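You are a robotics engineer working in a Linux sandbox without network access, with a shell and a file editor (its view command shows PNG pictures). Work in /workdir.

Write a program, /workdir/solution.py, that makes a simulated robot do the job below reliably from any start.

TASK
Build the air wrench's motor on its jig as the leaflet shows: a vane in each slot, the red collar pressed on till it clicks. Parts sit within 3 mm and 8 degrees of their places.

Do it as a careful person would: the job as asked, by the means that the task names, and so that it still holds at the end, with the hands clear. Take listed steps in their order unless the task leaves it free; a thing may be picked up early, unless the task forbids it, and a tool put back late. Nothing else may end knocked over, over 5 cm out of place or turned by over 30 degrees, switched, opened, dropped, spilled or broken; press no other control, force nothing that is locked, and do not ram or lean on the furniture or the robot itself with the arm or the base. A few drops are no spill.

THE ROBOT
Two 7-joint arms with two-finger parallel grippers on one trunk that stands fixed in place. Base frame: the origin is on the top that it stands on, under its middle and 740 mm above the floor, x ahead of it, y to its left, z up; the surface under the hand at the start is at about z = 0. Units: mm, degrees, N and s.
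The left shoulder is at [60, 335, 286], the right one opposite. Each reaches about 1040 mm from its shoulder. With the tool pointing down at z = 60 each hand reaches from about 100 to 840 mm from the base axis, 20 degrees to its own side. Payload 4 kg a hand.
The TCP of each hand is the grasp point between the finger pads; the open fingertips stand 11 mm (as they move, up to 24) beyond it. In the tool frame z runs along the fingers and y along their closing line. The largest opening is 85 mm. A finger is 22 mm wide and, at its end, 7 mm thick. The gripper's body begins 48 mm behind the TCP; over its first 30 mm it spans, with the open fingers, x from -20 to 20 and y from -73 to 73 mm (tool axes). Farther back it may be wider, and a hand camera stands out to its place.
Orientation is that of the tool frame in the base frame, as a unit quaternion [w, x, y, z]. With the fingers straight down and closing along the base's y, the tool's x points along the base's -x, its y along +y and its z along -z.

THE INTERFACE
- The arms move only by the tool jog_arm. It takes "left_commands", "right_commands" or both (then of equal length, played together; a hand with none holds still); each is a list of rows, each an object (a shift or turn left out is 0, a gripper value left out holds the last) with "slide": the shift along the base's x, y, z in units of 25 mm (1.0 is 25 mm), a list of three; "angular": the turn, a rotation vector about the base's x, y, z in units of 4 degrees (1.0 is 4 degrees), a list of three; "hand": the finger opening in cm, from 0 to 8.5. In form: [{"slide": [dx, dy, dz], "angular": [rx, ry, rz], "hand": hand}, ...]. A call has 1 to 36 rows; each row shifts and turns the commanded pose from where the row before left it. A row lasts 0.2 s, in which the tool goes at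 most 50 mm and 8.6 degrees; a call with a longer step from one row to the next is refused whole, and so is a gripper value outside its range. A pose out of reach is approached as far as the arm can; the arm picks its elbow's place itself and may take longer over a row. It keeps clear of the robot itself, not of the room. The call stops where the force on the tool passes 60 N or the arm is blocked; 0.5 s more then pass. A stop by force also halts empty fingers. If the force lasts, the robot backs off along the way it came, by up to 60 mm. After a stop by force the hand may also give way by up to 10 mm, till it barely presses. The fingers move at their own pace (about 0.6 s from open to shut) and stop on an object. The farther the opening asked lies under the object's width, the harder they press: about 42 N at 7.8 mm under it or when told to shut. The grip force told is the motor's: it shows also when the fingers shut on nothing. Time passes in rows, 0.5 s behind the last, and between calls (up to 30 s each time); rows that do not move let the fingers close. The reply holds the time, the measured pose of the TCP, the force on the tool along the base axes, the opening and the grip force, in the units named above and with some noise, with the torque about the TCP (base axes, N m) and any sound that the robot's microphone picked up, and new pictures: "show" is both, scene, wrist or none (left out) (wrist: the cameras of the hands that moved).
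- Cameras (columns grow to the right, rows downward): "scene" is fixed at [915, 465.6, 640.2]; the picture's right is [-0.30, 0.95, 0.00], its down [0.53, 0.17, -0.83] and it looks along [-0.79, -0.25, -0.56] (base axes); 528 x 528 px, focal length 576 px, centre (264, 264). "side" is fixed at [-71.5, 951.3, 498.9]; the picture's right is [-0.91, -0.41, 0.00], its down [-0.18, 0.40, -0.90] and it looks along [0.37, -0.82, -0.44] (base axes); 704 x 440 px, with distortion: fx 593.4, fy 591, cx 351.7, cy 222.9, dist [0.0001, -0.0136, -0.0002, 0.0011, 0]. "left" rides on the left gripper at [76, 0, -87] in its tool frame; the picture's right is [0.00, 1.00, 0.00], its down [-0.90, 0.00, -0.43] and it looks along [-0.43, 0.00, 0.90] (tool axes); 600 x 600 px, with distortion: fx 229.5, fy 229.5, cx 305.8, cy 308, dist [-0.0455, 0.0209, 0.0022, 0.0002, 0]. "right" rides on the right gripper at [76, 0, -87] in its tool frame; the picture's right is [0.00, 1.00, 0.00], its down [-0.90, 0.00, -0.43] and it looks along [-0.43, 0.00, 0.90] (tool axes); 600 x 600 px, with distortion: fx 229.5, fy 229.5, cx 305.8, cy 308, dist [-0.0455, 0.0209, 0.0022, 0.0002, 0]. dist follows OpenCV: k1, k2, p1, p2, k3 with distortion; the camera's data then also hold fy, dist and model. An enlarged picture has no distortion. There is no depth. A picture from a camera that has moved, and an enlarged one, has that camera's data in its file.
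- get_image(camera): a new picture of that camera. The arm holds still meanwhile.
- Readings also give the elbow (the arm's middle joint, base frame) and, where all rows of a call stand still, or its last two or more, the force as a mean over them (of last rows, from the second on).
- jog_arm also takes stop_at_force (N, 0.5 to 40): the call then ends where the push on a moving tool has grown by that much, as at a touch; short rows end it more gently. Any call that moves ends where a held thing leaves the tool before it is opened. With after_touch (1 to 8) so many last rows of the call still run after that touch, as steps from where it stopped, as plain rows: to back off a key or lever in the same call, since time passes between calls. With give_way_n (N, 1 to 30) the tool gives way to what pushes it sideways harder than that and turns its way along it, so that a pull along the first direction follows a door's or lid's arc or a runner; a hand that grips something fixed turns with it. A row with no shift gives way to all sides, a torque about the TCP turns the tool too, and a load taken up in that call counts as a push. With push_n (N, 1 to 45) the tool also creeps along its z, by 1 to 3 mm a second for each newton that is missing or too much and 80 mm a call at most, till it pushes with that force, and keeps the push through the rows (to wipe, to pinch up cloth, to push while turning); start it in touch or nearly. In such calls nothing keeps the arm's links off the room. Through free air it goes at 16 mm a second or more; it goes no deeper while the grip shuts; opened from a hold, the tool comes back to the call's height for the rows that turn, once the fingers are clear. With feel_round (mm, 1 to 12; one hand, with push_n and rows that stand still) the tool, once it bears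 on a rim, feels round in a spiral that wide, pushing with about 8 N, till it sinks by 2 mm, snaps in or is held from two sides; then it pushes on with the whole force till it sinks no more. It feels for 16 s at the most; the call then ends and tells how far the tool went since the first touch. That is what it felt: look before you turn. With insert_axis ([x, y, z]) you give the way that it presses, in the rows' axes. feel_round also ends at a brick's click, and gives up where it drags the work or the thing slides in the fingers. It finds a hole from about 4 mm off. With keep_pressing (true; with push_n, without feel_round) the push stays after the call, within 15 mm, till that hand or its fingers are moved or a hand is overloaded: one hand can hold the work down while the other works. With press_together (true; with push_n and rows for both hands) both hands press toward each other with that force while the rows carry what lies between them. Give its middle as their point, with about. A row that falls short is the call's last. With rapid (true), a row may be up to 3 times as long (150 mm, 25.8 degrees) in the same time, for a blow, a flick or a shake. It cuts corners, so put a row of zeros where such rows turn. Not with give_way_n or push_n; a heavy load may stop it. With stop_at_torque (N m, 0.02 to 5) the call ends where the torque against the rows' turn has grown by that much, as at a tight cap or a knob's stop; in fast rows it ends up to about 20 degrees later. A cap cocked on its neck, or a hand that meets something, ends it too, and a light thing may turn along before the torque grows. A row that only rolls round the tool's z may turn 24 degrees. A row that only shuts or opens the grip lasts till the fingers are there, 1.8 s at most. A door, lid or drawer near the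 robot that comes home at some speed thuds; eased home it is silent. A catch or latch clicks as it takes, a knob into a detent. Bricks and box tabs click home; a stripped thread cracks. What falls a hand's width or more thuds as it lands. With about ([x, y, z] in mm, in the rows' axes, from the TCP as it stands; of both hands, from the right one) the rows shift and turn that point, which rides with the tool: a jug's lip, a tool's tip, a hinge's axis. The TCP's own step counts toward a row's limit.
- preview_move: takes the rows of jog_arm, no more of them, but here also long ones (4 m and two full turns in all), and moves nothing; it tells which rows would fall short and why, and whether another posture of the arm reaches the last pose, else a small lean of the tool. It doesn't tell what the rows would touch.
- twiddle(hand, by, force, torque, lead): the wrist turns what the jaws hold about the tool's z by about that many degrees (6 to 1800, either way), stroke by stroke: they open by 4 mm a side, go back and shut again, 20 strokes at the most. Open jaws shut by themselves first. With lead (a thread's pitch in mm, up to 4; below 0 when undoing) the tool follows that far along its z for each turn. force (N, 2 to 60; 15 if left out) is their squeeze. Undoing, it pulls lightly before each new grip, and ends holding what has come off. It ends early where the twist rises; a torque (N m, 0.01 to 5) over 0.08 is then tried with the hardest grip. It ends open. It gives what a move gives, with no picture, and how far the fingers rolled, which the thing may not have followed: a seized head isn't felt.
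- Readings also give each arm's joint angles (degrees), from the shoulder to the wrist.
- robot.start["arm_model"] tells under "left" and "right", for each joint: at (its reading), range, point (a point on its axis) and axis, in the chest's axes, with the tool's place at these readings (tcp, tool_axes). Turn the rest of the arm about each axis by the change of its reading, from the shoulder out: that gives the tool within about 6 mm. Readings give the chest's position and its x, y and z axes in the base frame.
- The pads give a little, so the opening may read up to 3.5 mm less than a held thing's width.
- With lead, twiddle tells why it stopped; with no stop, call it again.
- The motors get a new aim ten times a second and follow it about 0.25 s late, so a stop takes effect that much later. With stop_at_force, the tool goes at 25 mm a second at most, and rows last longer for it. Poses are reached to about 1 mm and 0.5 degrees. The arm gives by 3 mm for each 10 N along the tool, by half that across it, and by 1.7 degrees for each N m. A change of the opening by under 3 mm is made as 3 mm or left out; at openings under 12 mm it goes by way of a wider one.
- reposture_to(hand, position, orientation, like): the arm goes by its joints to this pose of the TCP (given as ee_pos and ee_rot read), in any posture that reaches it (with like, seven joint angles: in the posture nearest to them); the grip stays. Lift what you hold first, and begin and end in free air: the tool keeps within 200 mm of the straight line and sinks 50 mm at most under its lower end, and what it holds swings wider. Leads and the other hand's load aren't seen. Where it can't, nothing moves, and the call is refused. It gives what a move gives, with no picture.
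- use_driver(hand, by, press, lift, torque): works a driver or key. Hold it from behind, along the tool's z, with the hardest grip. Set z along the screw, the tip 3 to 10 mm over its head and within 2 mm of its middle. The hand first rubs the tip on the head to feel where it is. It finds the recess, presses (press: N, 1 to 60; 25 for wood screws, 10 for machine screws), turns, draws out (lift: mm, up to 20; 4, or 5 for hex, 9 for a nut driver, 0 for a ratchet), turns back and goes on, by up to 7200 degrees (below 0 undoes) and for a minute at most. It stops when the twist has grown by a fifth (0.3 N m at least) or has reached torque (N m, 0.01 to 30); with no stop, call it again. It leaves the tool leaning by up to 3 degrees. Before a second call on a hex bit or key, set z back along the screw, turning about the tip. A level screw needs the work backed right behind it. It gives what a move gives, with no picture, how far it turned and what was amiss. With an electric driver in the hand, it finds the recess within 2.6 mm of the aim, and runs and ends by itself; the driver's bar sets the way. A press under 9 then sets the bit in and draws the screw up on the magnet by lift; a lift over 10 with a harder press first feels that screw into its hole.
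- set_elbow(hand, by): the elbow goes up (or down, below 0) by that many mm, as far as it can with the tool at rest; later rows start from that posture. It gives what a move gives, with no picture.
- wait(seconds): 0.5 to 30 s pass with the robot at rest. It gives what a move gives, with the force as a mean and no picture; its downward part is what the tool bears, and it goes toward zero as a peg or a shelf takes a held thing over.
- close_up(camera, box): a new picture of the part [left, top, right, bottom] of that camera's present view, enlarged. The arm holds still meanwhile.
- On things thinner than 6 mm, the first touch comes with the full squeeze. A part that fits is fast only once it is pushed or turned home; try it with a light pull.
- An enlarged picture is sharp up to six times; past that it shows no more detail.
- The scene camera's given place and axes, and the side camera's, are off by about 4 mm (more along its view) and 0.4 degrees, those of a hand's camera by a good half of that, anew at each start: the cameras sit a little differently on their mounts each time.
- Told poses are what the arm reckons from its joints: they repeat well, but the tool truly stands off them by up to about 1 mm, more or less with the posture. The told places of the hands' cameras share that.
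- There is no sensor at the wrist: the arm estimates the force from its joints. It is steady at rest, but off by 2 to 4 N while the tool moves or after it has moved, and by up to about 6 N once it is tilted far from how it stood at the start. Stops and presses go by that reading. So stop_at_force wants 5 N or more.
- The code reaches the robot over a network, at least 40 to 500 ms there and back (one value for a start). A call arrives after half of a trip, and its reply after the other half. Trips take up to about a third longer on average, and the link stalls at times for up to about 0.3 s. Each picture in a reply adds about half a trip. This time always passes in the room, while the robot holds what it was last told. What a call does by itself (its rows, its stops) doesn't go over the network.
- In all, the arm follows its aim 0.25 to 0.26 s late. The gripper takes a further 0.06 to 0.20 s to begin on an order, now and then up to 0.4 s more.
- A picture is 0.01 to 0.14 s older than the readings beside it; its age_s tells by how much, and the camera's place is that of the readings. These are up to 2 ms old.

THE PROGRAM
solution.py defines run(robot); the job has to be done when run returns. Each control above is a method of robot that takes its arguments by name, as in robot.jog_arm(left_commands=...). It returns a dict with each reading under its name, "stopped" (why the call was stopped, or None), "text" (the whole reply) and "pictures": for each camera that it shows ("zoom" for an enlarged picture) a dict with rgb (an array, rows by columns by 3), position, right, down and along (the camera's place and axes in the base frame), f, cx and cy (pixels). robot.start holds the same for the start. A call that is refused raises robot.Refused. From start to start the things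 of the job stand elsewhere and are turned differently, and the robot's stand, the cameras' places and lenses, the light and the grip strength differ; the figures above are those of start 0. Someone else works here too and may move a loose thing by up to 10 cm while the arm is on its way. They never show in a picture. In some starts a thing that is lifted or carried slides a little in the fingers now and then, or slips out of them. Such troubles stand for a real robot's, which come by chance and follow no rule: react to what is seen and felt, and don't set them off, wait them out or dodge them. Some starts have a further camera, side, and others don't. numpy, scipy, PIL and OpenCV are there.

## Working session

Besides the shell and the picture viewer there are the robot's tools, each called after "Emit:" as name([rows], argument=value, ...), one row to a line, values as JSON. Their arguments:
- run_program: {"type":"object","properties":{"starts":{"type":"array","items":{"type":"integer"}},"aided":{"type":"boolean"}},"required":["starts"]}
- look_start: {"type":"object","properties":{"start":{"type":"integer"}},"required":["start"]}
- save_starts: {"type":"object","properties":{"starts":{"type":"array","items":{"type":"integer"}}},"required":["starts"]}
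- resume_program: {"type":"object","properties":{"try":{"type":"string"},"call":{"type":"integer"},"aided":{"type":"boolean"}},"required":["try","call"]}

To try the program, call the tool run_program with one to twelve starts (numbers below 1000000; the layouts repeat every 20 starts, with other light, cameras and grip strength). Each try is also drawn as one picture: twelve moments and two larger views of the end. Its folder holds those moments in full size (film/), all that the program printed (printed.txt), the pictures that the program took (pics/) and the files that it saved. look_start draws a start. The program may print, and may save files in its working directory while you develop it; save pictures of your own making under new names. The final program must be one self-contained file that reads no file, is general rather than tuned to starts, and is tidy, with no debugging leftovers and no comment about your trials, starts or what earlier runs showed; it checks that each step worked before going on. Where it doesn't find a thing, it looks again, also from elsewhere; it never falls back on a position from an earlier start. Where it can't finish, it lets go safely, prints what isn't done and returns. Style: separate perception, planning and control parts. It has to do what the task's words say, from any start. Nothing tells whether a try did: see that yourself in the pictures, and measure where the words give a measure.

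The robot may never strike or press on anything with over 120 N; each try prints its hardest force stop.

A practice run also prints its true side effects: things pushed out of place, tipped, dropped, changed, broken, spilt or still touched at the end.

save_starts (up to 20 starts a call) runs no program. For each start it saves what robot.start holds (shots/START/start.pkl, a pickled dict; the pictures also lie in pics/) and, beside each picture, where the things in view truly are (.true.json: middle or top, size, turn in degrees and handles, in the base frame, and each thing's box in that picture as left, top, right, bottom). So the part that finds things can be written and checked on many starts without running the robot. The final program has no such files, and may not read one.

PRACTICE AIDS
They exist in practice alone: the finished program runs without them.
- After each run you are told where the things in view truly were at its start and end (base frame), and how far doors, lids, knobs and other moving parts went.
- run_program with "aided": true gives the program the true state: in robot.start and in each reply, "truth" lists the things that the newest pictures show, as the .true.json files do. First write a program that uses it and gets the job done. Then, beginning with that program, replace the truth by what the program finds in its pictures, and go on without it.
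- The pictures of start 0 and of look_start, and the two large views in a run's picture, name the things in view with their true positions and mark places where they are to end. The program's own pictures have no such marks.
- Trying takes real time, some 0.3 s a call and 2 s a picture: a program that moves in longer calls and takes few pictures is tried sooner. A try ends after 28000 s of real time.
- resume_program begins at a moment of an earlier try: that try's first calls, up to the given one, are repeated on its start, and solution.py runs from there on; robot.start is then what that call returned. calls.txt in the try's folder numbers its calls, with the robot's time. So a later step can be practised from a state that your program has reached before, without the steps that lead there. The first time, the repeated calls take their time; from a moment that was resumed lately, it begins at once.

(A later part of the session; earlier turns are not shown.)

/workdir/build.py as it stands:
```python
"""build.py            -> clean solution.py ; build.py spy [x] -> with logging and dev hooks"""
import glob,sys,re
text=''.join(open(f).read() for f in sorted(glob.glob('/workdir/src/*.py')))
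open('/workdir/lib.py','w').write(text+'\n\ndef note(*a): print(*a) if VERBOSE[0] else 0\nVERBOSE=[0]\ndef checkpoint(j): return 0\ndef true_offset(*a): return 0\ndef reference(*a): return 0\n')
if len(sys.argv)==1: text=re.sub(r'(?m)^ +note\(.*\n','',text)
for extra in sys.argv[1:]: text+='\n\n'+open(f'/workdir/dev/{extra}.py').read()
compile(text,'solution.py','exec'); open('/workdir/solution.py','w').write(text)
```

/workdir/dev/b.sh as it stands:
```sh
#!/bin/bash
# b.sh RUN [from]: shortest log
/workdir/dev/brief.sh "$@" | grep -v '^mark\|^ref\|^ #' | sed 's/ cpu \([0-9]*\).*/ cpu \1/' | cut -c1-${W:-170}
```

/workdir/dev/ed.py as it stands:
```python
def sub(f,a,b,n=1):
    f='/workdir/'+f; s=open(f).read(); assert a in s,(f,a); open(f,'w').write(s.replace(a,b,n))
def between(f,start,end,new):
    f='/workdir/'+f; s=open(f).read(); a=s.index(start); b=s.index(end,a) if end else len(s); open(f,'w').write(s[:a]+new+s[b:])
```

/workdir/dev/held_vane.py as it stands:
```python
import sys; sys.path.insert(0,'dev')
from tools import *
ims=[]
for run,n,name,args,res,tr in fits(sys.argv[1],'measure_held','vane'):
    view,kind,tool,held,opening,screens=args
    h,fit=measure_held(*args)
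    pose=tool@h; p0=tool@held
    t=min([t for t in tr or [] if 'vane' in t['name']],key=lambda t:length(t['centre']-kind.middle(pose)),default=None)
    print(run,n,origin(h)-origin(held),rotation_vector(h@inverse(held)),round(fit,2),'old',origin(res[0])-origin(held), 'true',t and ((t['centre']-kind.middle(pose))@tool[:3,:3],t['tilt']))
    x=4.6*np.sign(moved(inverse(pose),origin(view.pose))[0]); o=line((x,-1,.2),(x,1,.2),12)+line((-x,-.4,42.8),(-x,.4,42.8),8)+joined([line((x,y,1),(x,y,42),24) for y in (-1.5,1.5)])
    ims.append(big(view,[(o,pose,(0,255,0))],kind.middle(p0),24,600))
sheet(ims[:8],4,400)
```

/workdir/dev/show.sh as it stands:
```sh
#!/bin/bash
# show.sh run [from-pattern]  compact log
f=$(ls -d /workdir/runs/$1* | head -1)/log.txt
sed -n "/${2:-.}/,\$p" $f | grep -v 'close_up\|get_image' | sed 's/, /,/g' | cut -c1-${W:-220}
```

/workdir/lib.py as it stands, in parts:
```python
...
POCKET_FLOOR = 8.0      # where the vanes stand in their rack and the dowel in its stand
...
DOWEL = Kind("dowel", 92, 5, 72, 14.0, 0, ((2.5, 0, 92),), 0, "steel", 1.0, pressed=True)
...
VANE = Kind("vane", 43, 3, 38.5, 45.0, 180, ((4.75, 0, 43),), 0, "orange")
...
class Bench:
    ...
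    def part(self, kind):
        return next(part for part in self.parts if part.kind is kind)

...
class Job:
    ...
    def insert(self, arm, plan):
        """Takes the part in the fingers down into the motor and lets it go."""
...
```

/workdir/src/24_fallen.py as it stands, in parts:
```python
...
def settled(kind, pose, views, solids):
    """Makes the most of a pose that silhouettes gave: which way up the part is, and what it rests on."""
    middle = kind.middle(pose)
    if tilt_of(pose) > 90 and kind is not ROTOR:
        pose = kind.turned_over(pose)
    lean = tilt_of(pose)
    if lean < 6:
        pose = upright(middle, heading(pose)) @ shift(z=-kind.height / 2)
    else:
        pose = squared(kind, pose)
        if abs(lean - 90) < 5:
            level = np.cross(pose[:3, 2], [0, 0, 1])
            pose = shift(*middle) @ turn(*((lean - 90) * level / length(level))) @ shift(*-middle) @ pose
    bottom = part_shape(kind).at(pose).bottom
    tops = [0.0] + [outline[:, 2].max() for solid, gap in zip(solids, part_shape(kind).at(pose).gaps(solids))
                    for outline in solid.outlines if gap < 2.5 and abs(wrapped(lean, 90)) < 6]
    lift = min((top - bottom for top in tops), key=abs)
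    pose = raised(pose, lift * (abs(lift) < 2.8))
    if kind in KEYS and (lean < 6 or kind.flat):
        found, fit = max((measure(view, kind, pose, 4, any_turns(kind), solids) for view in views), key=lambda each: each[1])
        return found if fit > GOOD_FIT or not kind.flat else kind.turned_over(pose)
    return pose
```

View /workdir/v/a.png

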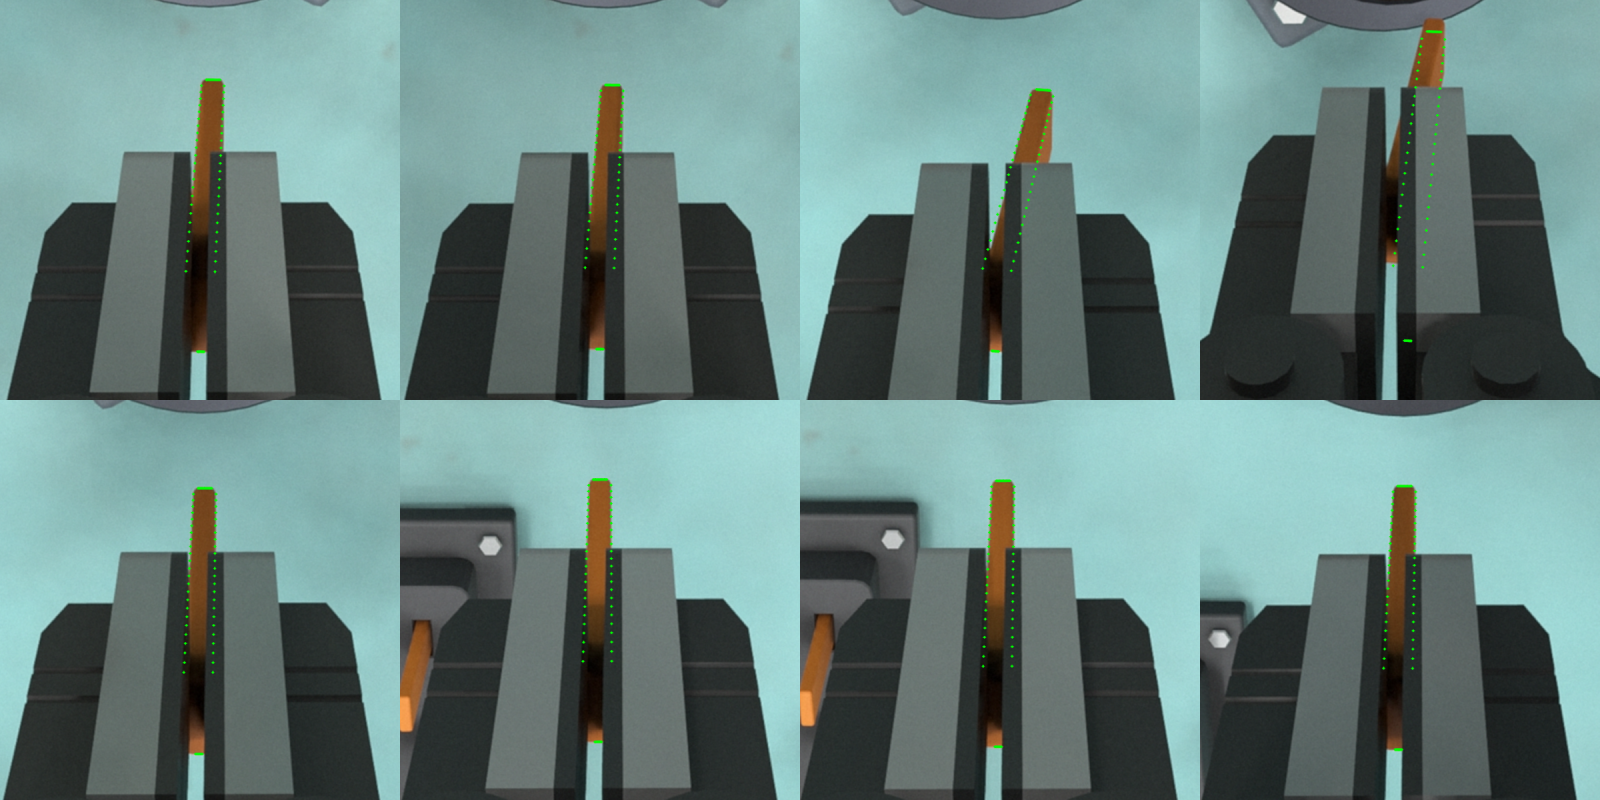

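```bash
cd /workdir && cat > /tmp/e.py <<'E'
import sys; sys.path.insert(0,'dev')
from ed import *
f='src/24_fallen.py'
sub(f,'''    lift = min((top - bottom''','''    tops += [POCKET_FLOOR] * int(lean < 6 and kind in (DOWEL, VANE))
    lift = min((top - bottom''')
E
python3 /tmp/e.py && python3 build.py spy
```

```text
(no output)
```

Emit:
run_program(starts=[3,5,6,7,8,9], aided=true)

```text
start 3: the program ran to its end; ended at 821 s after 592 calls; force stops 0; side effects: none; picture: runs/035_start3/film.png
truly, at the start (base frame, mm): long dowel middle [315.0, 160.0, 54.0], turned -90.0 degrees; bronze end plate middle [369.0, 336.0, 8.0], turned 65.0 degrees; slotted rotor middle [323.0, -38.0, 40.0], turned 93.0 degrees; motor cylinder middle [216.0, 354.0, 24.0], turned 130.0 degrees; fibre vane middle [200.0, -110.0, 30.0], turned -90.0 degrees; fibre vane middle [200.0, -140.0, 30.0], turned -90.0 degrees; fibre vane middle [200.0, -170.0, 30.0], turned -90.0 degrees; fibre vane middle [200.0, -200.0, 30.0], turned -90.0 degrees; fibre vane middle [200.0, -230.0, 30.0], turned -90.0 degrees; alloy end plate middle [325.0, -339.0, 6.0], turned -102.0 degrees; rotor bearing middle [379.0, 89.0, 4.0], turned -138.0 degrees; snap collar middle [34.0, -212.0, 5.0], turned -56.0 degrees; leaflet middle [533.0, -1.0, 133.0], turned -92.0 degrees; tool oil tin middle [607.0, -550.0, 55.0], turned -76.0 degrees
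truly, at the end (base frame, mm): long dowel middle [268.0, 9.0, 60.0], turned -88.0 degrees; bronze end plate middle [245.0, 10.0, 38.0], turned -90.0 degrees; slotted rotor middle [241.0, 12.0, 75.0], turned 95.0 degrees; motor cylinder middle [245.0, 10.0, 66.0], turned -92.0 degrees; fibre vane middle [252.0, 19.0, 66.0], turned -148.0 degrees; fibre vane middle [241.0, 23.0, 67.0], turned -88.0 degrees; alloy end plate middle [238.0, 14.0, 97.0], turned -93.0 degrees; rotor bearing middle [325.0, -150.0, 4.0], turned -136.0 degrees; snap collar middle [34.0, -212.0, 5.0], turned -56.0 degrees
bearing: it didn't go in
bearing: it didn't go in
bearing: it didn't go in
bearing: it didn't go in
bearing: it didn't go in
bearing: it didn't go in
bearing: it didn't go in
bearing: it didn't go in
bearing: it didn't go in
bearing: it didn't go in
bearing: it didn't go in
bearing: it didn't go in
bearing: it didn't go in
bearing: it didn't go in
bearing: it didn't go in
Stopped: the bearing won't go in.
Not built in: bearing, collar.

start 5: the program ran to its end; ended at 671 s after 458 calls; force stops 0; side effects: none; picture: runs/035_start5/film.png
truly, at the start (base frame, mm): long dowel middle [315.0, 160.0, 54.0], turned -90.0 degrees; bronze end plate middle [258.0, 357.0, 8.0], turned -172.0 degrees; slotted rotor middle [387.0, 203.0, 40.0], turned -40.0 degrees; motor cylinder middle [134.0, 230.0, 24.0], turned 166.0 degrees; fibre vane middle [200.0, -110.0, 30.0], turned -90.0 degrees; fibre vane middle [200.0, -140.0, 30.0], turned -90.0 degrees; fibre vane middle [200.0, -170.0, 30.0], turned -90.0 degrees; fibre vane middle [200.0, -200.0, 30.0], turned -90.0 degrees; fibre vane middle [200.0, -230.0, 30.0], turned -90.0 degrees; fibre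 vane middle [200.0, -260.0, 30.0], turned -90.0 degrees; alloy end plate middle [473.0, -241.0, 6.0], turned -54.0 degrees; rotor bearing middle [381.0, -131.0, 4.0], turned -95.0 degrees; snap collar middle [274.0, -111.0, 5.0], turned 42.0 degrees; leaflet middle [532.0, 98.0, 133.0], turned -90.0 degrees; tool oil tin middle [607.0, -550.0, 55.0], turned -76.0 degrees
truly, at the end (base frame, mm): long dowel middle [268.0, 9.0, 60.0], turned -90.0 degrees; bronze end plate middle [245.0, 10.0, 38.0], turned -89.0 degrees; slotted rotor middle [245.0, 10.0, 73.0], turned -89.0 degrees; motor cylinder middle [245.0, 9.0, 66.0], turned -91.0 degrees; fibre vane middle [255.0, 16.0, 67.0], turned -148.0 degrees; fibre vane middle [255.0, 4.0, 67.0], turned 151.0 degrees; fibre vane middle [245.0, 21.0, 67.0], turned -89.0 degrees; fibre vane middle [245.0, -2.0, 67.0], turned -89.0 degrees; fibre vane middle [235.0, 15.0, 67.0], turned -29.0 degrees; fibre vane middle [235.0, 4.0, 67.0], turned -150.0 degrees; alloy end plate middle [245.0, 10.0, 95.0], turned -93.0 degrees; rotor bearing middle [245.0, 10.0, 97.0], turned -92.0 degrees; snap collar middle [245.0, 10.0, 106.0], turned 42.0 degrees
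vane: it didn't go in
The motor is built.

start 6: the program ran to its end; ended at 594 s after 429 calls; force stops 0; side effects: none; picture: runs/035_start6/film.png
truly, at the start (base frame, mm): long dowel middle [315.0, 160.0, 54.0], turned -90.0 degrees; bronze end plate middle [298.0, 100.0, 8.0], turned 49.0 degrees; slotted rotor middle [380.0, 134.0, 40.0], turned -39.0 degrees; motor cylinder middle [138.0, 108.0, 24.0], turned -171.0 degrees; fibre vane middle [200.0, -110.0, 30.0], turned -90.0 degrees; fibre vane middle [200.0, -140.0, 30.0], turned -90.0 degrees; fibre vane middle [200.0, -170.0, 30.0], turned -90.0 degrees; fibre vane middle [200.0, -200.0, 30.0], turned -90.0 degrees; fibre vane middle [200.0, -230.0, 30.0], turned -90.0 degrees; fibre vane middle [200.0, -260.0, 30.0], turned -90.0 degrees; alloy end plate middle [261.0, -340.0, 6.0], turned -168.0 degrees; rotor bearing middle [338.0, -6.0, 4.0], turned 123.0 degrees; snap collar middle [394.0, -128.0, 5.0], turned -4.0 degrees; leaflet middle [522.0, 49.0, 133.0], turned -90.0 degrees
truly, at the end (base frame, mm): long dowel middle [268.0, 9.0, 60.0], turned -89.0 degrees; bronze end plate middle [245.0, 10.0, 38.0], turned -91.0 degrees; slotted rotor middle [245.0, 10.0, 73.0], turned -29.0 degrees; motor cylinder middle [245.0, 10.0, 66.0], turned -93.0 degrees; fibre vane middle [254.0, 16.0, 67.0], turned -146.0 degrees; fibre vane middle [255.0, 5.0, 67.0], turned 150.0 degrees; fibre vane middle [244.0, 22.0, 67.0], turned -90.0 degrees; fibre vane middle [245.0, -2.0, 67.0], turned -90.0 degrees; fibre vane middle [234.0, 17.0, 67.0], turned -30.0 degrees; fibre vane middle [234.0, 4.0, 67.0], turned -150.0 degrees; alloy end plate middle [245.0, 11.0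, 95.0], turned -95.0 degrees; rotor bearing middle [245.0, 11.0, 97.0], turned 108.0 degrees; snap collar middle [245.0, 10.0, 106.0], turned -4.0 degrees
The motor is built.

start 7: the program ran to its end; ended at 577 s after 391 calls; force stops 0; side effects: none; picture: runs/035_start7/film.png
truly, at the start (base frame, mm): long dowel middle [365.0, 310.0, 54.0], turned -90.0 degrees; bronze end plate middle [214.0, 377.0, 8.0], turned -30.0 degrees; slotted rotor middle [167.0, 187.0, 40.0], turned -104.0 degrees; motor cylinder middle [413.0, 198.0, 24.0], turned 105.0 degrees; fibre vane middle [250.0, 40.0, 30.0], turned -90.0 degrees; fibre vane middle [250.0, 10.0, 30.0], turned -90.0 degrees; fibre vane middle [250.0, -20.0, 30.0], turned -90.0 degrees; fibre vane middle [250.0, -50.0, 30.0], turned -90.0 degrees; fibre vane middle [250.0, -80.0, 30.0], turned -90.0 degrees; fibre vane middle [250.0, -110.0, 30.0], turned -90.0 degrees; alloy end plate middle [367.0, -14.0, 6.0], turned -75.0 degrees; rotor bearing middle [186.0, 259.0, 4.0], turned -154.0 degrees; snap collar middle [326.0, 59.0, 5.0], turned 150.0 degrees; leaflet middle [589.0, 138.0, 133.0], turned -91.0 degrees
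truly, at the end (base frame, mm): long dowel middle [319.0, 161.0, 60.0], turned -120.0 degrees; bronze end plate middle [295.0, 160.0, 38.0], turned -90.0 degrees; slotted rotor middle [295.0, 160.0, 73.0], turned -90.0 degrees; motor cylinder middle [295.0, 161.0, 66.0], turned -89.0 degrees; fibre vane middle [305.0, 166.0, 67.0], turned -151.0 degrees; fibre vane middle [305.0, 155.0, 67.0], turned 150.0 degrees; fibre vane middle [295.0, 172.0, 67.0], turned -89.0 degrees; fibre vane middle [295.0, 148.0, 67.0], turned 89.0 degrees; fibre vane middle [285.0, 166.0, 67.0], turned -29.0 degrees; fibre vane middle [250.0, -110.0, 30.0], turned -90.0 degrees; alloy end plate middle [367.0, -14.0, 6.0], turned -75.0 degrees; rotor bearing middle [186.0, 259.0, 4.0], turned -154.0 degrees; snap collar middle [326.0, 59.0, 5.0], turned 150.0 degrees
vane: it slipped out of the fingers
vane: it slipped out of the fingers
Stopped: can't find the vane.
Not built in: vane, alloy end plate, bearing, collar.

start 8: the program ran to its end; ended at 201 s after 126 calls; force stops 0; side effects: none; picture: runs/035_start8/film.png
truly, at the start (base frame, mm): long dowel middle [365.0, 410.0, 54.0], turned -90.0 degrees; bronze end plate middle [71.0, 474.0, 8.0], turned -74.0 degrees; slotted rotor middle [382.0, 305.0, 40.0], turned -46.0 degrees; motor cylinder middle [333.0, 594.0, 24.0], turned 135.0 degrees; fibre vane middle [250.0, 140.0, 30.0], turned -90.0 degrees; fibre vane middle [250.0, 110.0, 30.0], turned -90.0 degrees; fibre vane middle [250.0, 80.0, 30.0], turned -90.0 degrees; fibre vane middle [250.0, 50.0, 30.0], turned -90.0 degrees; fibre vane middle [250.0, 20.0, 30.0], turned -90.0 degrees; fibre vane middle [250.0, -10.0, 30.0],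 turned -90.0 degrees; alloy end plate middle [438.0, -97.0, 6.0], turned 179.0 degrees; rotor bearing middle [209.0, 362.0, 4.0], turned -159.0 degrees; snap collar middle [310.0, -48.0, 5.0], turned -127.0 degrees; leaflet middle [534.0, 342.0, 133.0], turned -86.0 degrees
truly, at the end (base frame, mm): long dowel middle [318.0, 261.0, 60.0], turned -120.0 degrees; bronze end plate middle [295.0, 260.0, 38.0], turned -89.0 degrees; slotted rotor middle [382.0, 305.0, 40.0], turned -46.0 degrees; motor cylinder middle [333.0, 594.0, 24.0], turned 135.0 degrees; fibre vane middle [250.0, 140.0, 30.0], turned -90.0 degrees; fibre vane middle [250.0, 110.0, 30.0], turned -90.0 degrees; fibre vane middle [250.0, 80.0, 30.0], turned -90.0 degrees; fibre vane middle [250.0, 50.0, 30.0], turned -90.0 degrees; fibre vane middle [250.0, 20.0, 30.0], turned -90.0 degrees; fibre vane middle [250.0, -10.0, 30.0], turned -90.0 degrees; alloy end plate middle [438.0, -97.0, 6.0], turned 179.0 degrees; rotor bearing middle [209.0, 362.0, 4.0], turned -159.0 degrees; snap collar middle [310.0, -48.0, 5.0], turned -127.0 degrees
bronze end plate: it didn't go in
Stopped: there is no place to put the bronze end plate down.
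Setting it down where it is: there is no place to put the bronze end plate down.
Not built in: bronze end plate, rotor, cylinder, vane, vane, vane, vane, vane, vane, alloy end plate, bearing, collar.

start 9: the program ran to its end; ended at 562 s after 428 calls; force stops 0; side effects: none; picture: runs/035_start9/film.png
truly, at the start (base frame, mm): long dowel middle [315.0, 160.0, 54.0], turned -90.0 degrees; bronze end plate middle [122.0, -24.0, 8.0], turned -162.0 degrees; slotted rotor middle [322.0, -181.0, 40.0], turned -100.0 degrees; motor cylinder middle [141.0, 197.0, 24.0], turned 8.0 degrees; fibre vane middle [200.0, -110.0, 30.0], turned -90.0 degrees; fibre vane middle [200.0, -140.0, 30.0], turned -90.0 degrees; fibre vane middle [200.0, -170.0, 30.0], turned -90.0 degrees; fibre vane middle [200.0, -200.0, 30.0], turned -90.0 degrees; fibre vane middle [200.0, -230.0, 30.0], turned -90.0 degrees; fibre vane middle [200.0, -260.0, 30.0], turned -90.0 degrees; alloy end plate middle [133.0, -186.0, 6.0], turned -38.0 degrees; rotor bearing middle [317.0, 95.0, 4.0], turned 43.0 degrees; snap collar middle [337.0, -198.0, 5.0], turned 49.0 degrees; leaflet middle [550.0, 23.0, 133.0], turned -91.0 degrees; tool oil tin middle [607.0, -550.0, 55.0], turned -76.0 degrees
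truly, at the end (base frame, mm): long dowel middle [268.0, 10.0, 60.0], turned -90.0 degrees; bronze end plate middle [245.0, 10.0, 38.0], turned -90.0 degrees; slotted rotor middle [245.0, 11.0, 73.0], turned -90.0 degrees; motor cylinder middle [245.0, 10.0, 66.0], turned -90.0 degrees; fibre vane middle [254.0, 16.0, 67.0], turned -150.0 degrees; fibre vane middle [254.0, 5.0, 67.0], turned 150.0 degrees; fibre vane middle [244.0, 22.0, 67.0], turned -90.0 degrees; fibre vane middle [244.0, -2.0, 67.0], turned -91.0 degrees; fibre vane middle [235.0, 16.0, 67.0], turned -30.0 degrees; fibre vane middle [233.0, 4.0, 67.0], turned -151.0 degrees; alloy end plate middle [244.0, 11.0, 95.0], turned -89.0 degrees; rotor bearing middle [245.0, 10.0, 97.0], turned -1.0 degrees; snap collar middle [245.0, 11.0, 106.0], turned 49.0 degrees
vane: it slipped out of the fingers
The motor is built.
```

```bash
cd /workdir; cat dev/brief.sh; W=260 dev/b.sh 035_start3 | grep -n "" | sed -n '1,200p' | grep -v "recognise\|hunches\|^[0-9]*:cal\|confirm" | awk -F: '$1>0' | cut -c1-230 | sed -n '1,62p'
```

```text
#!/bin/bash
# brief.sh run [from]: log without plain moves
W=${W:-200} /workdir/dev/show.sh "$@" | sed 's/ q \[[^]]*\]//; s/  */ /g; s/\[ /[/g; s/ \]/]/g' | grep -v '^ #.* w [0-9.]* $\|set_elbow\|reposture_to\|^hunches\|^cal '
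2:leaflet 0.79 [532.61 6.29 0.] -1.74
3:CAL left [-1.37 0.72 3.43] [0.18 -0.11 -0.04] [244.91 10.5 0.]
10:CAL right [0.2 -1.76 4.65] [0.1 0.06 0.03] [244.33 10.42 0.]
14:== dowel 0.0 @60 cpu 5
15:plan right 0.0 lean 0 0 width 5 19.0 goal [267.33 10.46 14.] 0
17:hold [-0.24 0.38 97.97] moved [-0.05 0.38 0.46] [-0.03 -0.04 0.] fit 0.95 true ([0.9,-0.2,-0.3],0) tilt 0.31
18:lowered [267.84 10.83 18.53] [267.3 10.5 14.]
19:touch 4.36
20:pressed -0.94 False
21:seat [-0.63 -1.31 0.] [0. 0. 0.] fit 1.0 colours 1.0
22:== bronze end plate 0.0 @93 cpu 6
23:plan left 11.7 lean 0 0 width 58 72.0 goal [244.33 10.42 30.] 0
25:hold [-4.39 0.03 25.25] moved [-0.05 0.03 0.66] [-0.26 -0.34 -0.01] fit 0.91 true ([0.6,0.2,-0.6],0) tilt 0.31
26:hold [-4.38 0.27 25.38] moved [0.02 0.25 0.13] [0.12 0.1 0.34] fit 0.9 true ([0.9,-0.2,-0.5],0) tilt 0.21
27:lowered [245.29 10.83 29.01] [244.87 10.12 30.]
28:hold [-4.42 0.12 25.51] moved [-0.04 -0.15 0.13] [-0.08 -0.28 -0.09] fit 0.86 true ([0.5,-0.5,-1.6],0) tilt 0.47
29:seat [-0.34 0.2 0.17] [0.02 0.53 0.07] fit 1.0 colours 0.97
30:== rotor 30 @124 cpu 8
31:plan left 0.3 lean 0 0 width 12 26.0 goal [244.91 10.5 33.] 0
33:hold [-0.84 -0.02 85.61] moved [-0.65 -0.02 -0.09] [-0.07 -0.58 -0.11] fit 0.92 true ([-0.7,-0.4,0.8],0) tilt 0.83
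34:lowered [245.79 10.62 33.18] [244.78 10.63 33.]
35:seat [0.76 -0.1 -0.16] [0.02 -0.1 -0.05] fit 1.0 colours 0.74
36:== cylinder 0.0 @145 cpu 9
37:plan right 8.5 lean 0 0 width 58 72.0 goal [244.91 10.5 42.] 0
39:hold [-0.86 -0.03 44.74] moved [-0.46 -0.03 0.84] [-0.13 0.34 -1.06] fit 0.97 true ([-0.2,0.7,-0.6],0) tilt 0.34
40:hold [-0.9 -0.1 44.67] moved [-0.04 -0.07 -0.08] [0.02 -0.08 -0.09] fit 0.95 true ([0.2,0.0,-0.7],0) tilt 0.3
41:hold [-0.89 -0.28 44.59] moved [0.01 -0.18 -0.07] [-0.06 0.02 -0.09] fit 0.95 true ([0.3,1.0,-0.9],0) tilt 0.25
42:lowered [244.95 11.19 44.11] [244.4 10.86 42.]
43:hold [-1.19 -0.61 45.15] moved [-0.3 -0.33 0.56] [0.16 -0.61 -0.13] fit 0.89 true ([-0.1,0.3,-0.9],1) tilt 0.59
44:felt [243.28 10.05 39.65] [244.4 10.86 42.]
45:hold [-1.49 -0.53 43.97] moved [-0.3 0.08 -1.19] [-0.1 -0.64 1.96] fit 0.88 true ([-0.2,0.6,-1.7],0) tilt 1.07
46:seat [-0.79 1.28 0.62] [-0.1 0.09 -0.75] fit 0.87 colours 0.97
47:== vane 30 @185 cpu 11
48:plan right 23.7 lean 0 0 width 3 17.0 goal [254.36 16.24 70.] 0
50:hold [-8.48 0.38 62.24] moved [-0.4 0.38 -0.97] [-0.45 -0.57 0.] fit 1.0 true ([-0.6,-0.1,1.2],1) tilt 1.12
51:lowered [254.27 16.2 62.39] [254.2 16.4 63.]
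52:seat [1.37 -0.06 0.] [0. 0. 0.84] fit 1.0 colours 1.0
53:== vane -30 @208 cpu 12
54:plan right 25.0 lean 0 0 width 3 17.0 goal [254.38 4.64 70.] 0
56:hold [-9.05 0.46 61.77] moved [-0.57 0.46 -0.83] [-0.63 -0.81 0.] fit 1.0 true ([-0.5,-0.1,1.3],1) tilt 0.97
57:lowered [254.43 5.6 69.93] [253.93 4.94 70.]
58:seat [-0.25 0.63 0.] [0. 0. 0.17] fit 1.0 colours 1.0
59:== vane 90 @230 cpu 13
60:plan left 11.5 lean 0 0 width 3 17.0 goal [244.31 22.02 51.8] 0
62:hold [7.98 0.4 61.94] moved [-0.44 0.4 -1.51] [-0.43 -0.63 -0.] fit 1.0 true ([-0.6,0.5,1.7],0) tilt 0.76
63:lowered [244.71 22.51 53.54] [244.77 22.71 54.5]
64:seat [0.26 0.87 0.] [0. 0. 6.62] fit 0.84 colours 0.0
65:seat [-0.06 0.06 0.] [0. 0. -1.09] fit 0.96 colours 1.0
66:== vane -90 @261 cpu 14
67:plan left 8.0 lean 0 0 width 3 17.0 goal [244.95 -1.1 51.8] 0
69:hold [-8.64 0.79 62.86] moved [-0.24 0.79 0.4] [-0.97 -0.33 -0.] fit 1.0 true ([0.4,0.4,-1.0],1) tilt 1.03
70:lowered [245.17 -1.2 53.67] [244.81 -1.3 54.5]
71:seat [1.07 -0.48 0.] [0. 0. -1.51] fit 0.93 colours 1.0
72:== vane 150 @285 cpu 15
73:plan left 9.0 lean 0 0 width 3 17.0 goal [234.84 16.26 51.8] 0
75:hold [7.08 -0.17 61.96] moved [-0.2 -0.17 -0.26] [0.27 -0.29 0.] fit 1.0 true ([-0.2,0.7,0.3],0) tilt 0.56
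76:lowered [234.95 17.08 53.57] [234.42 16.87 54.5]
77:seat [0.75 -0.56 0.] [0. 0. -12.29] fit 0.92 colours 0.0
78:seat [-0.23 -0.67 0.] [0. 0. 1.44] fit 0.93 colours 0.76
79:== vane -150 @311 cpu 16
80:plan left 7.1 lean 0 0 width 3 17.0 goal [234.89 4.66 51.8] 0
82:hold [-7.45 0.38 61.85] moved [0.38 0.38 0.03] [-0.33 0.53 -0.] fit 1.0 true ([0.0,-0.2,-0.1],0) tilt 0.84
```

```bash
cd /workdir && awk '/== alloy/,/== bearing/' runs/035_start3/log.txt | grep -v "close_up\|get_image" | sed 's/q \[[^]]*\] //; s/  */ /g' | cut -c1-330 | tail -32; awk '/== cylinder/,/== vane/' runs/035_start3/log.txt | grep -v "close_up\|get_image" | sed 's/q \[[^]]*\] //; s/  */ /g' | cut -c1-330 | tail -12
```

```text
== alloy end plate 0.0 @335 cpu 17 dow(23,-2,60 y2 t1) bro(0,-0,38 y-0 t0) rot(0,-0,73 y180 t0) cyl(0,-0,66 y-3 t0) van(11,5,67 y-59 t0) van(10,-6,67 y-119 t0) van(0,12,67 y-0 t0) van(0,-12,67 y-0 t0) van(-10,6,67 y60 t0) van(-11,-6,67 y-59 t0)
plan right 7.6 lean 0 0 width 58 72.0 goal [244.91 10.5 89. ] 0
 #337 t511.5 l n28 [91.8, 693.1, 219.4] F [-0.6, 0.8, 0.5] g 0.0 w 12.0 
 #338 t513.3 reposture_to [92.5, 693.7, 220.3] 
 #340 t520.2 r n31 7.2 [324.6, -336.6, 152.0] F [1.8, 0.2, -0.8] g 0.0 w 72.8 
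 #341 t521.7 r n4 [324.2, -336.2, 40.5] F [2.9, -0.6, -0.1] g 0.0 w 72.8 
confirm [ 324.75 -337.93 0. ] -11.7 was [ 324.14 -336.43 0. ] -11.67 fit 0.96 colours 0.28
 #344 t523.5 r n4 [324.5, -338.0, 33.0] F [0.3, -2.2, 0.0] g 0.0 w 72.8 
 #345 t525.3 r n6 {'stop_at_force': 7.0} [325.4, -337.8, 21.9] F [2.3, -2.4, 0.6] g 0.1 w 72.8 
 #346 t527.5 r n1 0.0 [325.4, -337.8, 21.9] F [2.3, -2.1, 0.8] g 32.4 w 58.0 
ref None
 #347 t528.9 r n4 [325.4, -338.0, 42.2] F [0.8, -2.2, -0.2] g 32.2 w 58.0 
 #349 t533.8 r n20 [244.5, -51.5, 143.9] F [0.3, -1.4, -2.2] g 32.9 w 58.0 
 #350 t535.2 set_elbow 16.72 [244.5, -51.3, 143.8] 
hold [-0.3 -0.08 21.87] moved [ 0.03 -0.08 -0.02] [0.32 0.32 0.08] fit 0.97 true ([-0.4, 0.5, -0.1], 0) tilt 0.58
mark shaft [0.1 0.13 0. ] 0.0 fit 1.0
mark dowel [ 0.16 -2.23 0. ] 0.0 fit 1.0
 #354 t537.7 r n6 [245.0, 10.5, 143.7] F [2.5, -2.2, -1.4] g 32.5 w 58.0 
 #355 t539.4 r n5 {'stop_at_force': 7.0} [244.4, 10.9, 136.4] F [-0.9, -1.3, -0.5] g 32.5 w 58.0 
 #356 t541.0 r n5 {'stop_at_force': 7.0} [245.0, 11.2, 129.9] F [1.6, -0.5, -0.9] g 32.3 w 58.0 
hold [-0.32 -0.29 22.05] moved [-0.02 -0.22 0.18] [-0.02 -0.25 -0.08] fit 0.98 true ([-0.8, 0.3, -0.2], 0) tilt 0.06
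 #358 t542.3 r n2 {'stop_at_force': 7.0} [245.0, 11.3, 130.1] F [1.6, -0.5, -0.9] g 32.1 w 58.0 
 #359 t543.9 r n5 {'stop_at_force': 7.0} [244.9, 11.3, 123.4] F [0.2, 1.5, -0.7] g 31.9 w 58.0 
hold [-0.32 -0.21 22.25] moved [0. 0.08 0.2 ] [0.06 0. 0.18] fit 0.98 true ([-0.9, 0.3, 0.2], 0) tilt 0.12
 #361 t546.2 r n7 {'stop_at_force': 7.0} [244.8, 11.2, 111.1] F [0.7, -2.4, 2.8] g 32.6 w 58.0 
lowered [244.62 10.9 88.85] [244.48 10.57 89. ]
hold [-0.31 -0.29 22.19] moved [ 0.01 -0.08 -0.06] [ 0.05 0.07 -0.04] fit 0.97 true ([-0.8, 0.5, -0.1], 0) tilt 0.3
 #363 t547.5 r n1 6.7 [244.6, 11.1, 108.8] F [0.8, -0.5, 0.2] g 0.1 w 67.2 
 #364 t549.1 r n5 [244.8, 11.1, 145.0] F [0.4, -2.3, 0.9] g 0.1 w 67.2 
seat [0.24 0.67 0.17] [ 0.29 0.23 -5.58] fit 0.99 colours 0.37
== bearing 0.0 @365 cpu 18 dow(24,-1,60 y2 t1) bro(1,-0,38 y-0 t0) rot(1,-0,73 y180 t0) cyl(1,-0,66 y-3 t0) van(12,6,67 y-59 t0) van(11,-5,67 y-119 t0) van(1,12,67 y-0 t0) van(1,-12,67 y-0 t0) van(-9,6,67 y60 t0) van(-10,-6,67 y-59 t0) all(1,-0,95 y-6 t0)
 #177 t271.2 r n11 {'stop_at_force': 7.0} [244.6, 11.4, 90.3] F [1.0, 0.9, -4.4] g 32.8 w 58.0 
 #178 t272.3 r n5 {'stop_at_force': 7.0} [245.5, 12.2, 88.7] F [2.5, -0.1, -5.9] g 32.3 w 58.0 stopped in row 3 (right hand): TOUCH 
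lowered [244.95 11.19 44.11] [244.4 10.86 42. ]
hold [-1.19 -0.61 45.15] moved [-0.3 -0.33 0.56] [ 0.16 -0.61 -0.13] fit 0.89 true ([-0.1, 0.3, -0.9], 1) tilt 0.59
 #180 t289.8 r n2 {'push_n': 10.0, 'feel_round': 3.0, 'insert_axis': [0, 0, -1]} [244.1, 11.3, 84.8] F [4.5, -4.0, 2.9] g 32.5 w 58.0 ['the right tool went since the first touch: [-1.2, -0.5, -0.7]']
felt [243.28 10.05 39.65] [244.4 10.86 42. ]
hold [-1.49 -0.53 43.97] moved [-0.3 0.08 -1.19] [-0.1 -0.64 1.96] fit 0.88 true ([-0.2, 0.6, -1.7], 0) tilt 1.07
 #182 t291.9 r n1 6.7 [244.1, 11.3, 84.9] F [-0.3, -1.6, 0.0] g 0.1 w 67.6 
 #183 t294.2 r n8 [241.5, 12.2, 145.7] F [1.1, -1.4, 1.9] g 0.1 w 67.6 
 #184 t295.0 r n1 [243.8, 11.2, 144.7] F [-0.3, -1.9, -1.4] g 0.1 w 67.6 
seat [-0.79 1.28 0.62] [-0.1 0.09 -0.75] fit 0.87 colours 0.97
== vane 30 @185 cpu 11 dow(23,-0,60 y2 t1) bro(-0,-0,38 y-0 t0) rot(1,-0,73 y180 t0) cyl(-0,-0,66 y-1 t0)
```

View /workdir/runs/035_start3/film.png

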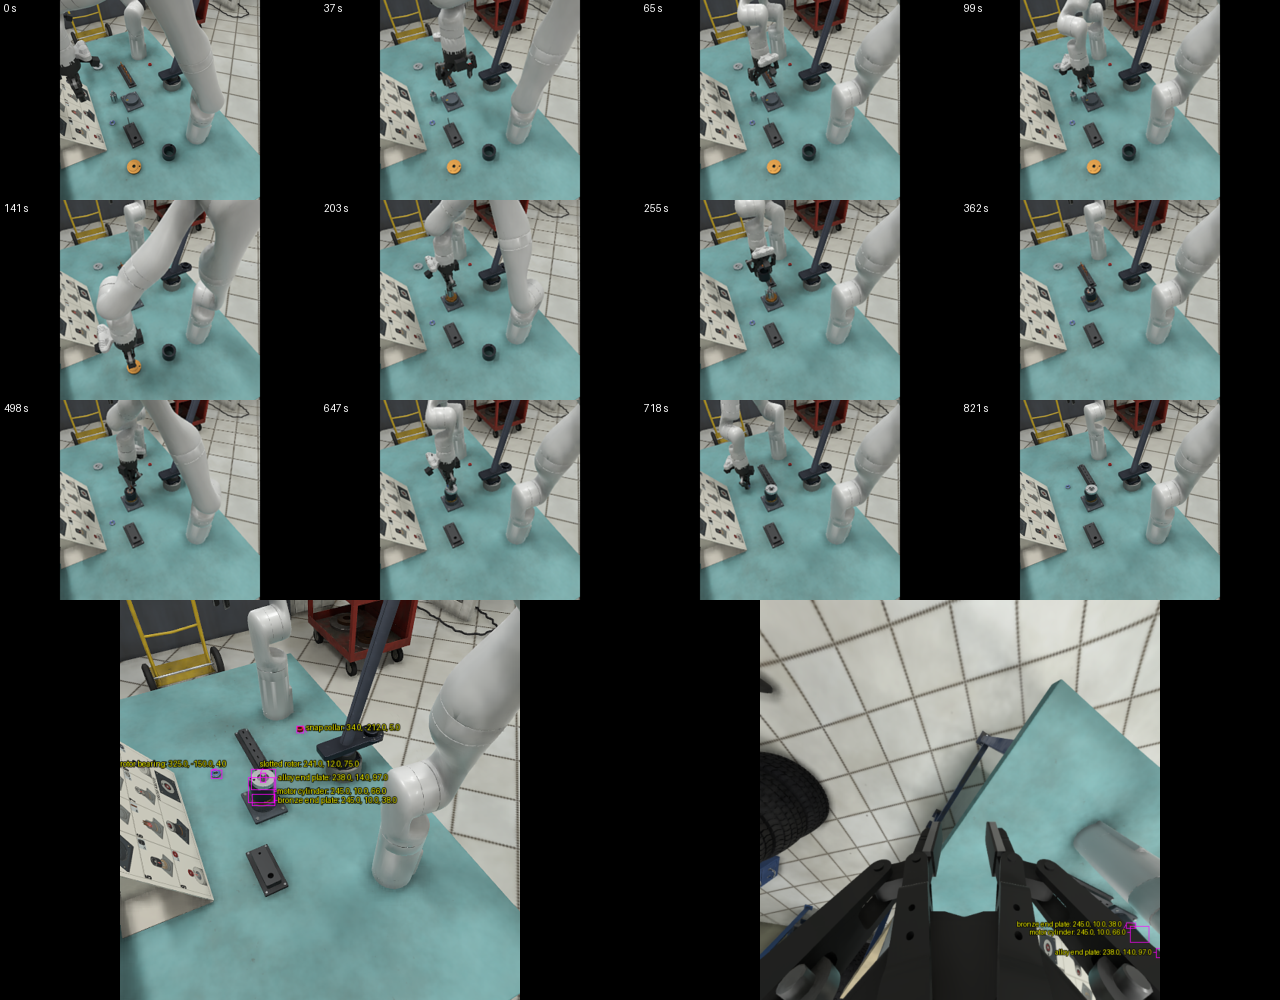

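```bash
cd /workdir && cat > dev/part.sh <<'E'
#!/bin/bash
# part.sh RUN 'from regex' 'to regex'
awk "/$2/,/$3/" /workdir/runs/$1*/log.txt | grep -v "get_image" | sed "s/q \[[^]]*\] //; s/  */ /g; s/{'stop_at_force': \([0-9]*\).0}/S\1/; s/stopped in row \([0-9]*\) ([a-z]* hand)/row \1/; s/close_up ..pics.\([0-9]*\)_zoom.png../pic \1/" | cut -c1-${W:-220}
E
chmod +x dev/part.sh; dev/part.sh 035_start3 '== bearing' 'xxx' | head -52
```

```text
== bearing 0.0 @365 cpu 18 dow(24,-1,60 y2 t1) bro(1,-0,38 y-0 t0) rot(1,-0,73 y180 t0) cyl(1,-0,66 y-3 t0) van(12,6,67 y-59 t0) van(11,-5,67 y-119 t0) van(1,12,67 y-0 t0) van(1,-12,67 y-0 t0) van(-9,6,67 y60 t0) van(-10
plan right 3.9 lean 0 0 width 28 42.0 goal [244.33 10.42 99.4 ] 0
 #367 t554.3 r n17 4.2 [379.5, 90.6, 144.7] F [0.9, -1.4, 0.4] g 0.0 w 42.0 
 #368 t555.6 r n3 [379.7, 90.4, 44.8] F [1.5, -0.4, 2.1] g 0.0 w 42.0 
 #370 pic 416
confirm [378.9 89.71 0. ] 0.0 was [378.84 90.17 0. ] 0.0 fit 0.96 colours 1.0
 #371 t557.4 r n4 [378.6, 89.2, 36.4] F [1.1, -0.7, -1.7] g 0.1 w 42.0 
 #372 t559.8 r n5 S7 [379.1, 89.2, 28.1] F [1.6, -1.5, -1.5] g 0.1 w 42.0 
 #373 t561.7 r n1 0.0 [379.5, 89.3, 28.2] F [2.4, -3.3, 2.0] g 32.8 w 28.0 
ref None
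 #374 t563.2 r n4 [379.1, 89.4, 46.7] F [1.6, -1.8, -0.8] g 33.2 w 28.0 
 #376 t566.4 r n12 [206.3, 19.9, 150.0] F [0.7, -0.4, -0.3] g 33.0 w 28.0 
 #377 pic 423
hold [-0.57 -0.02 27.97] moved [ 0.07 -0.02 -0.23] [-0.41 0.57 -0. ] fit 0.97 true ([0.3, 0.0, 0.0], 0) tilt 0.71
 #378 pic 424
mark shaft [-0.04 0.44 0. ] 0.0 fit 0.92
 #379 t568.6 r n5 [245.2, 9.5, 150.2] F [1.9, -1.5, 0.3] g 33.1 w 28.0 
 #380 t570.5 r n6 S7 [245.5, 9.8, 142.7] F [3.5, -1.2, -0.9] g 32.7 w 28.0 
 #381 t572.2 r n5 S7 [245.2, 9.7, 139.3] F [2.3, -0.8, 0.7] g 33.3 w 28.0 row 5: TOUCH 
 #382 t573.6 r n4 [245.3, 9.6, 141.0] F [0.9, 0.1, -5.1] g 32.8 w 28.0 
 #383 t574.9 r n3 [245.7, 10.1, 150.0] F [0.0, -0.4, -5.1] g 32.6 w 28.0 
SETBACK it didn't go in
== bearing 0.0 @383 cpu 19 dow(24,-1,60 y2 t1) bro(1,-0,38 y-0 t0) rot(1,-0,84 y180 t0) cyl(1,-0,66 y-3 t0) van(12,6,67 y-59 t0) van(10,-5,67 y-120 t0) van(1,12,67 y-0 t0) van(1,-12,67 y-0 t0) van(-9,6,67 y60 t0) van(-10
 #385 t576.7 r n5 [205.9, 20.8, 156.9] F [0.4, -0.8, -0.6] g 32.8 w 28.0 
 #386 t577.5 r n1 [205.6, 19.9, 150.5] F [1.4, -1.8, 1.1] g 32.9 w 28.0 
 #387 pic 433
hold [-0.59 -0.11 28.47] moved [-0.02 -0.09 0.51] [ 0.02 -0.18 -0. ] fit 0.97 true ([0.3, 0.3, 0.0], 0) tilt 0.32
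 #388 pic 434
mark shaft [-0.93 0.4 0. ] 0.0 fit 0.83
 #389 t579.7 r n5 [244.7, 10.2, 150.4] F [0.9, -0.5, -0.6] g 33.1 w 28.0 
 #390 t581.3 r n5 S7 [244.3, 9.6, 144.1] F [4.0, -1.6, -0.2] g 32.0 w 28.0 
 #391 t582.6 r n5 S7 [244.5, 9.9, 142.9] F [0.9, -0.8, 0.7] g 33.1 w 28.0 row 3: TOUCH 
 #392 t584.0 r n4 [244.2, 9.7, 146.1] F [1.4, -0.8, 0.1] g 33.1 w 28.0 
 #393 t585.0 r n2 [244.4, 9.8, 150.8] F [1.4, -2.6, -1.0] g 32.9 w 28.0 
SETBACK it didn't go in
== bearing 0.0 @393 cpu 20 dow(24,-1,60 y2 t1) bro(1,-0,38 y-0 t0) rot(-4,1,75 y-177 t7) cyl(1,-0,66 y-3 t0) van(9,8,66 y-59 t6) van(11,-6,67 y-116 t0) van(-3,13,66 y2 t8) van(-2,-12,66 y-0 t8) van(-16,8,67 y63 t1) van(-
 #395 t586.6 r n4 [206.2, 20.3, 156.8] F [1.6, -2.5, -0.6] g 32.9 w 28.0 
 #396 t587.4 r n1 [206.3, 20.5, 150.5] F [2.1, -1.5, 0.4] g 32.9 w 28.0 
 #397 pic 444
hold [-0.67 0.14 28.35] moved [-0.08 0.25 -0.12] [ 0.05 -0.62 -0. ] fit 0.97 true ([0.6, 0.5, 0.1], 1) tilt 0.4
 #398 pic 445
mark shaft [-0.9 0.69 0. ] 0.0 fit 0.83
 #399 t589.6 r n5 [243.6, 9.9, 150.6] F [1.1, -0.4, -1.6] g 32.8 w 28.0 
 #400 t591.4 r n6 S7 [243.7, 10.4, 143.0] F [-0.3, -2.2, -1.3] g 32.8 w 28.0 
 #401 t592.5 r n5 S7 [243.9, 10.8, 142.8] F [-0.1, -2.1, -0.3] g 33.1 w 28.0 row 2: TOUCH 
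 #402 t593.9 r n4 [243.9, 10.1, 146.2] F [1.0, -2.4, -0.1] g 32.7 w 28.0 
 #403 t594.9 r n2 [243.8, 10.4, 150.7] F [0.8, -2.2, 0.9] g 32.5 w 28.0 
SETBACK it didn't go in
== bearing 0.0 @403 cpu 20 dow(24,-1,60 y2 t1) bro(1,-0,38 y-0 t0) rot(-4,1,75 y-177 t7) cyl(1,-0,66 y-3 t0) van(9,8,66 y-59 t6) van(11,-6,67 y-116 t0) van(-3,13,66 y2 t8) van(-2,-12,66 y-0 t8) van(-16,8,67 y63 t2) van(-
put down [ 324.62 -149.44 0.05] 0 lean 0
 #405 t598.5 r n13 [325.7, -149.8, 60.2] F [0.3, -1.0, -3.0] g 32.9 w 28.0 
 #406 t599.3 r n1 [325.5, -150.2, 42.1] F [3.1, -1.5, 0.8] g 32.5 w 28.0 
```

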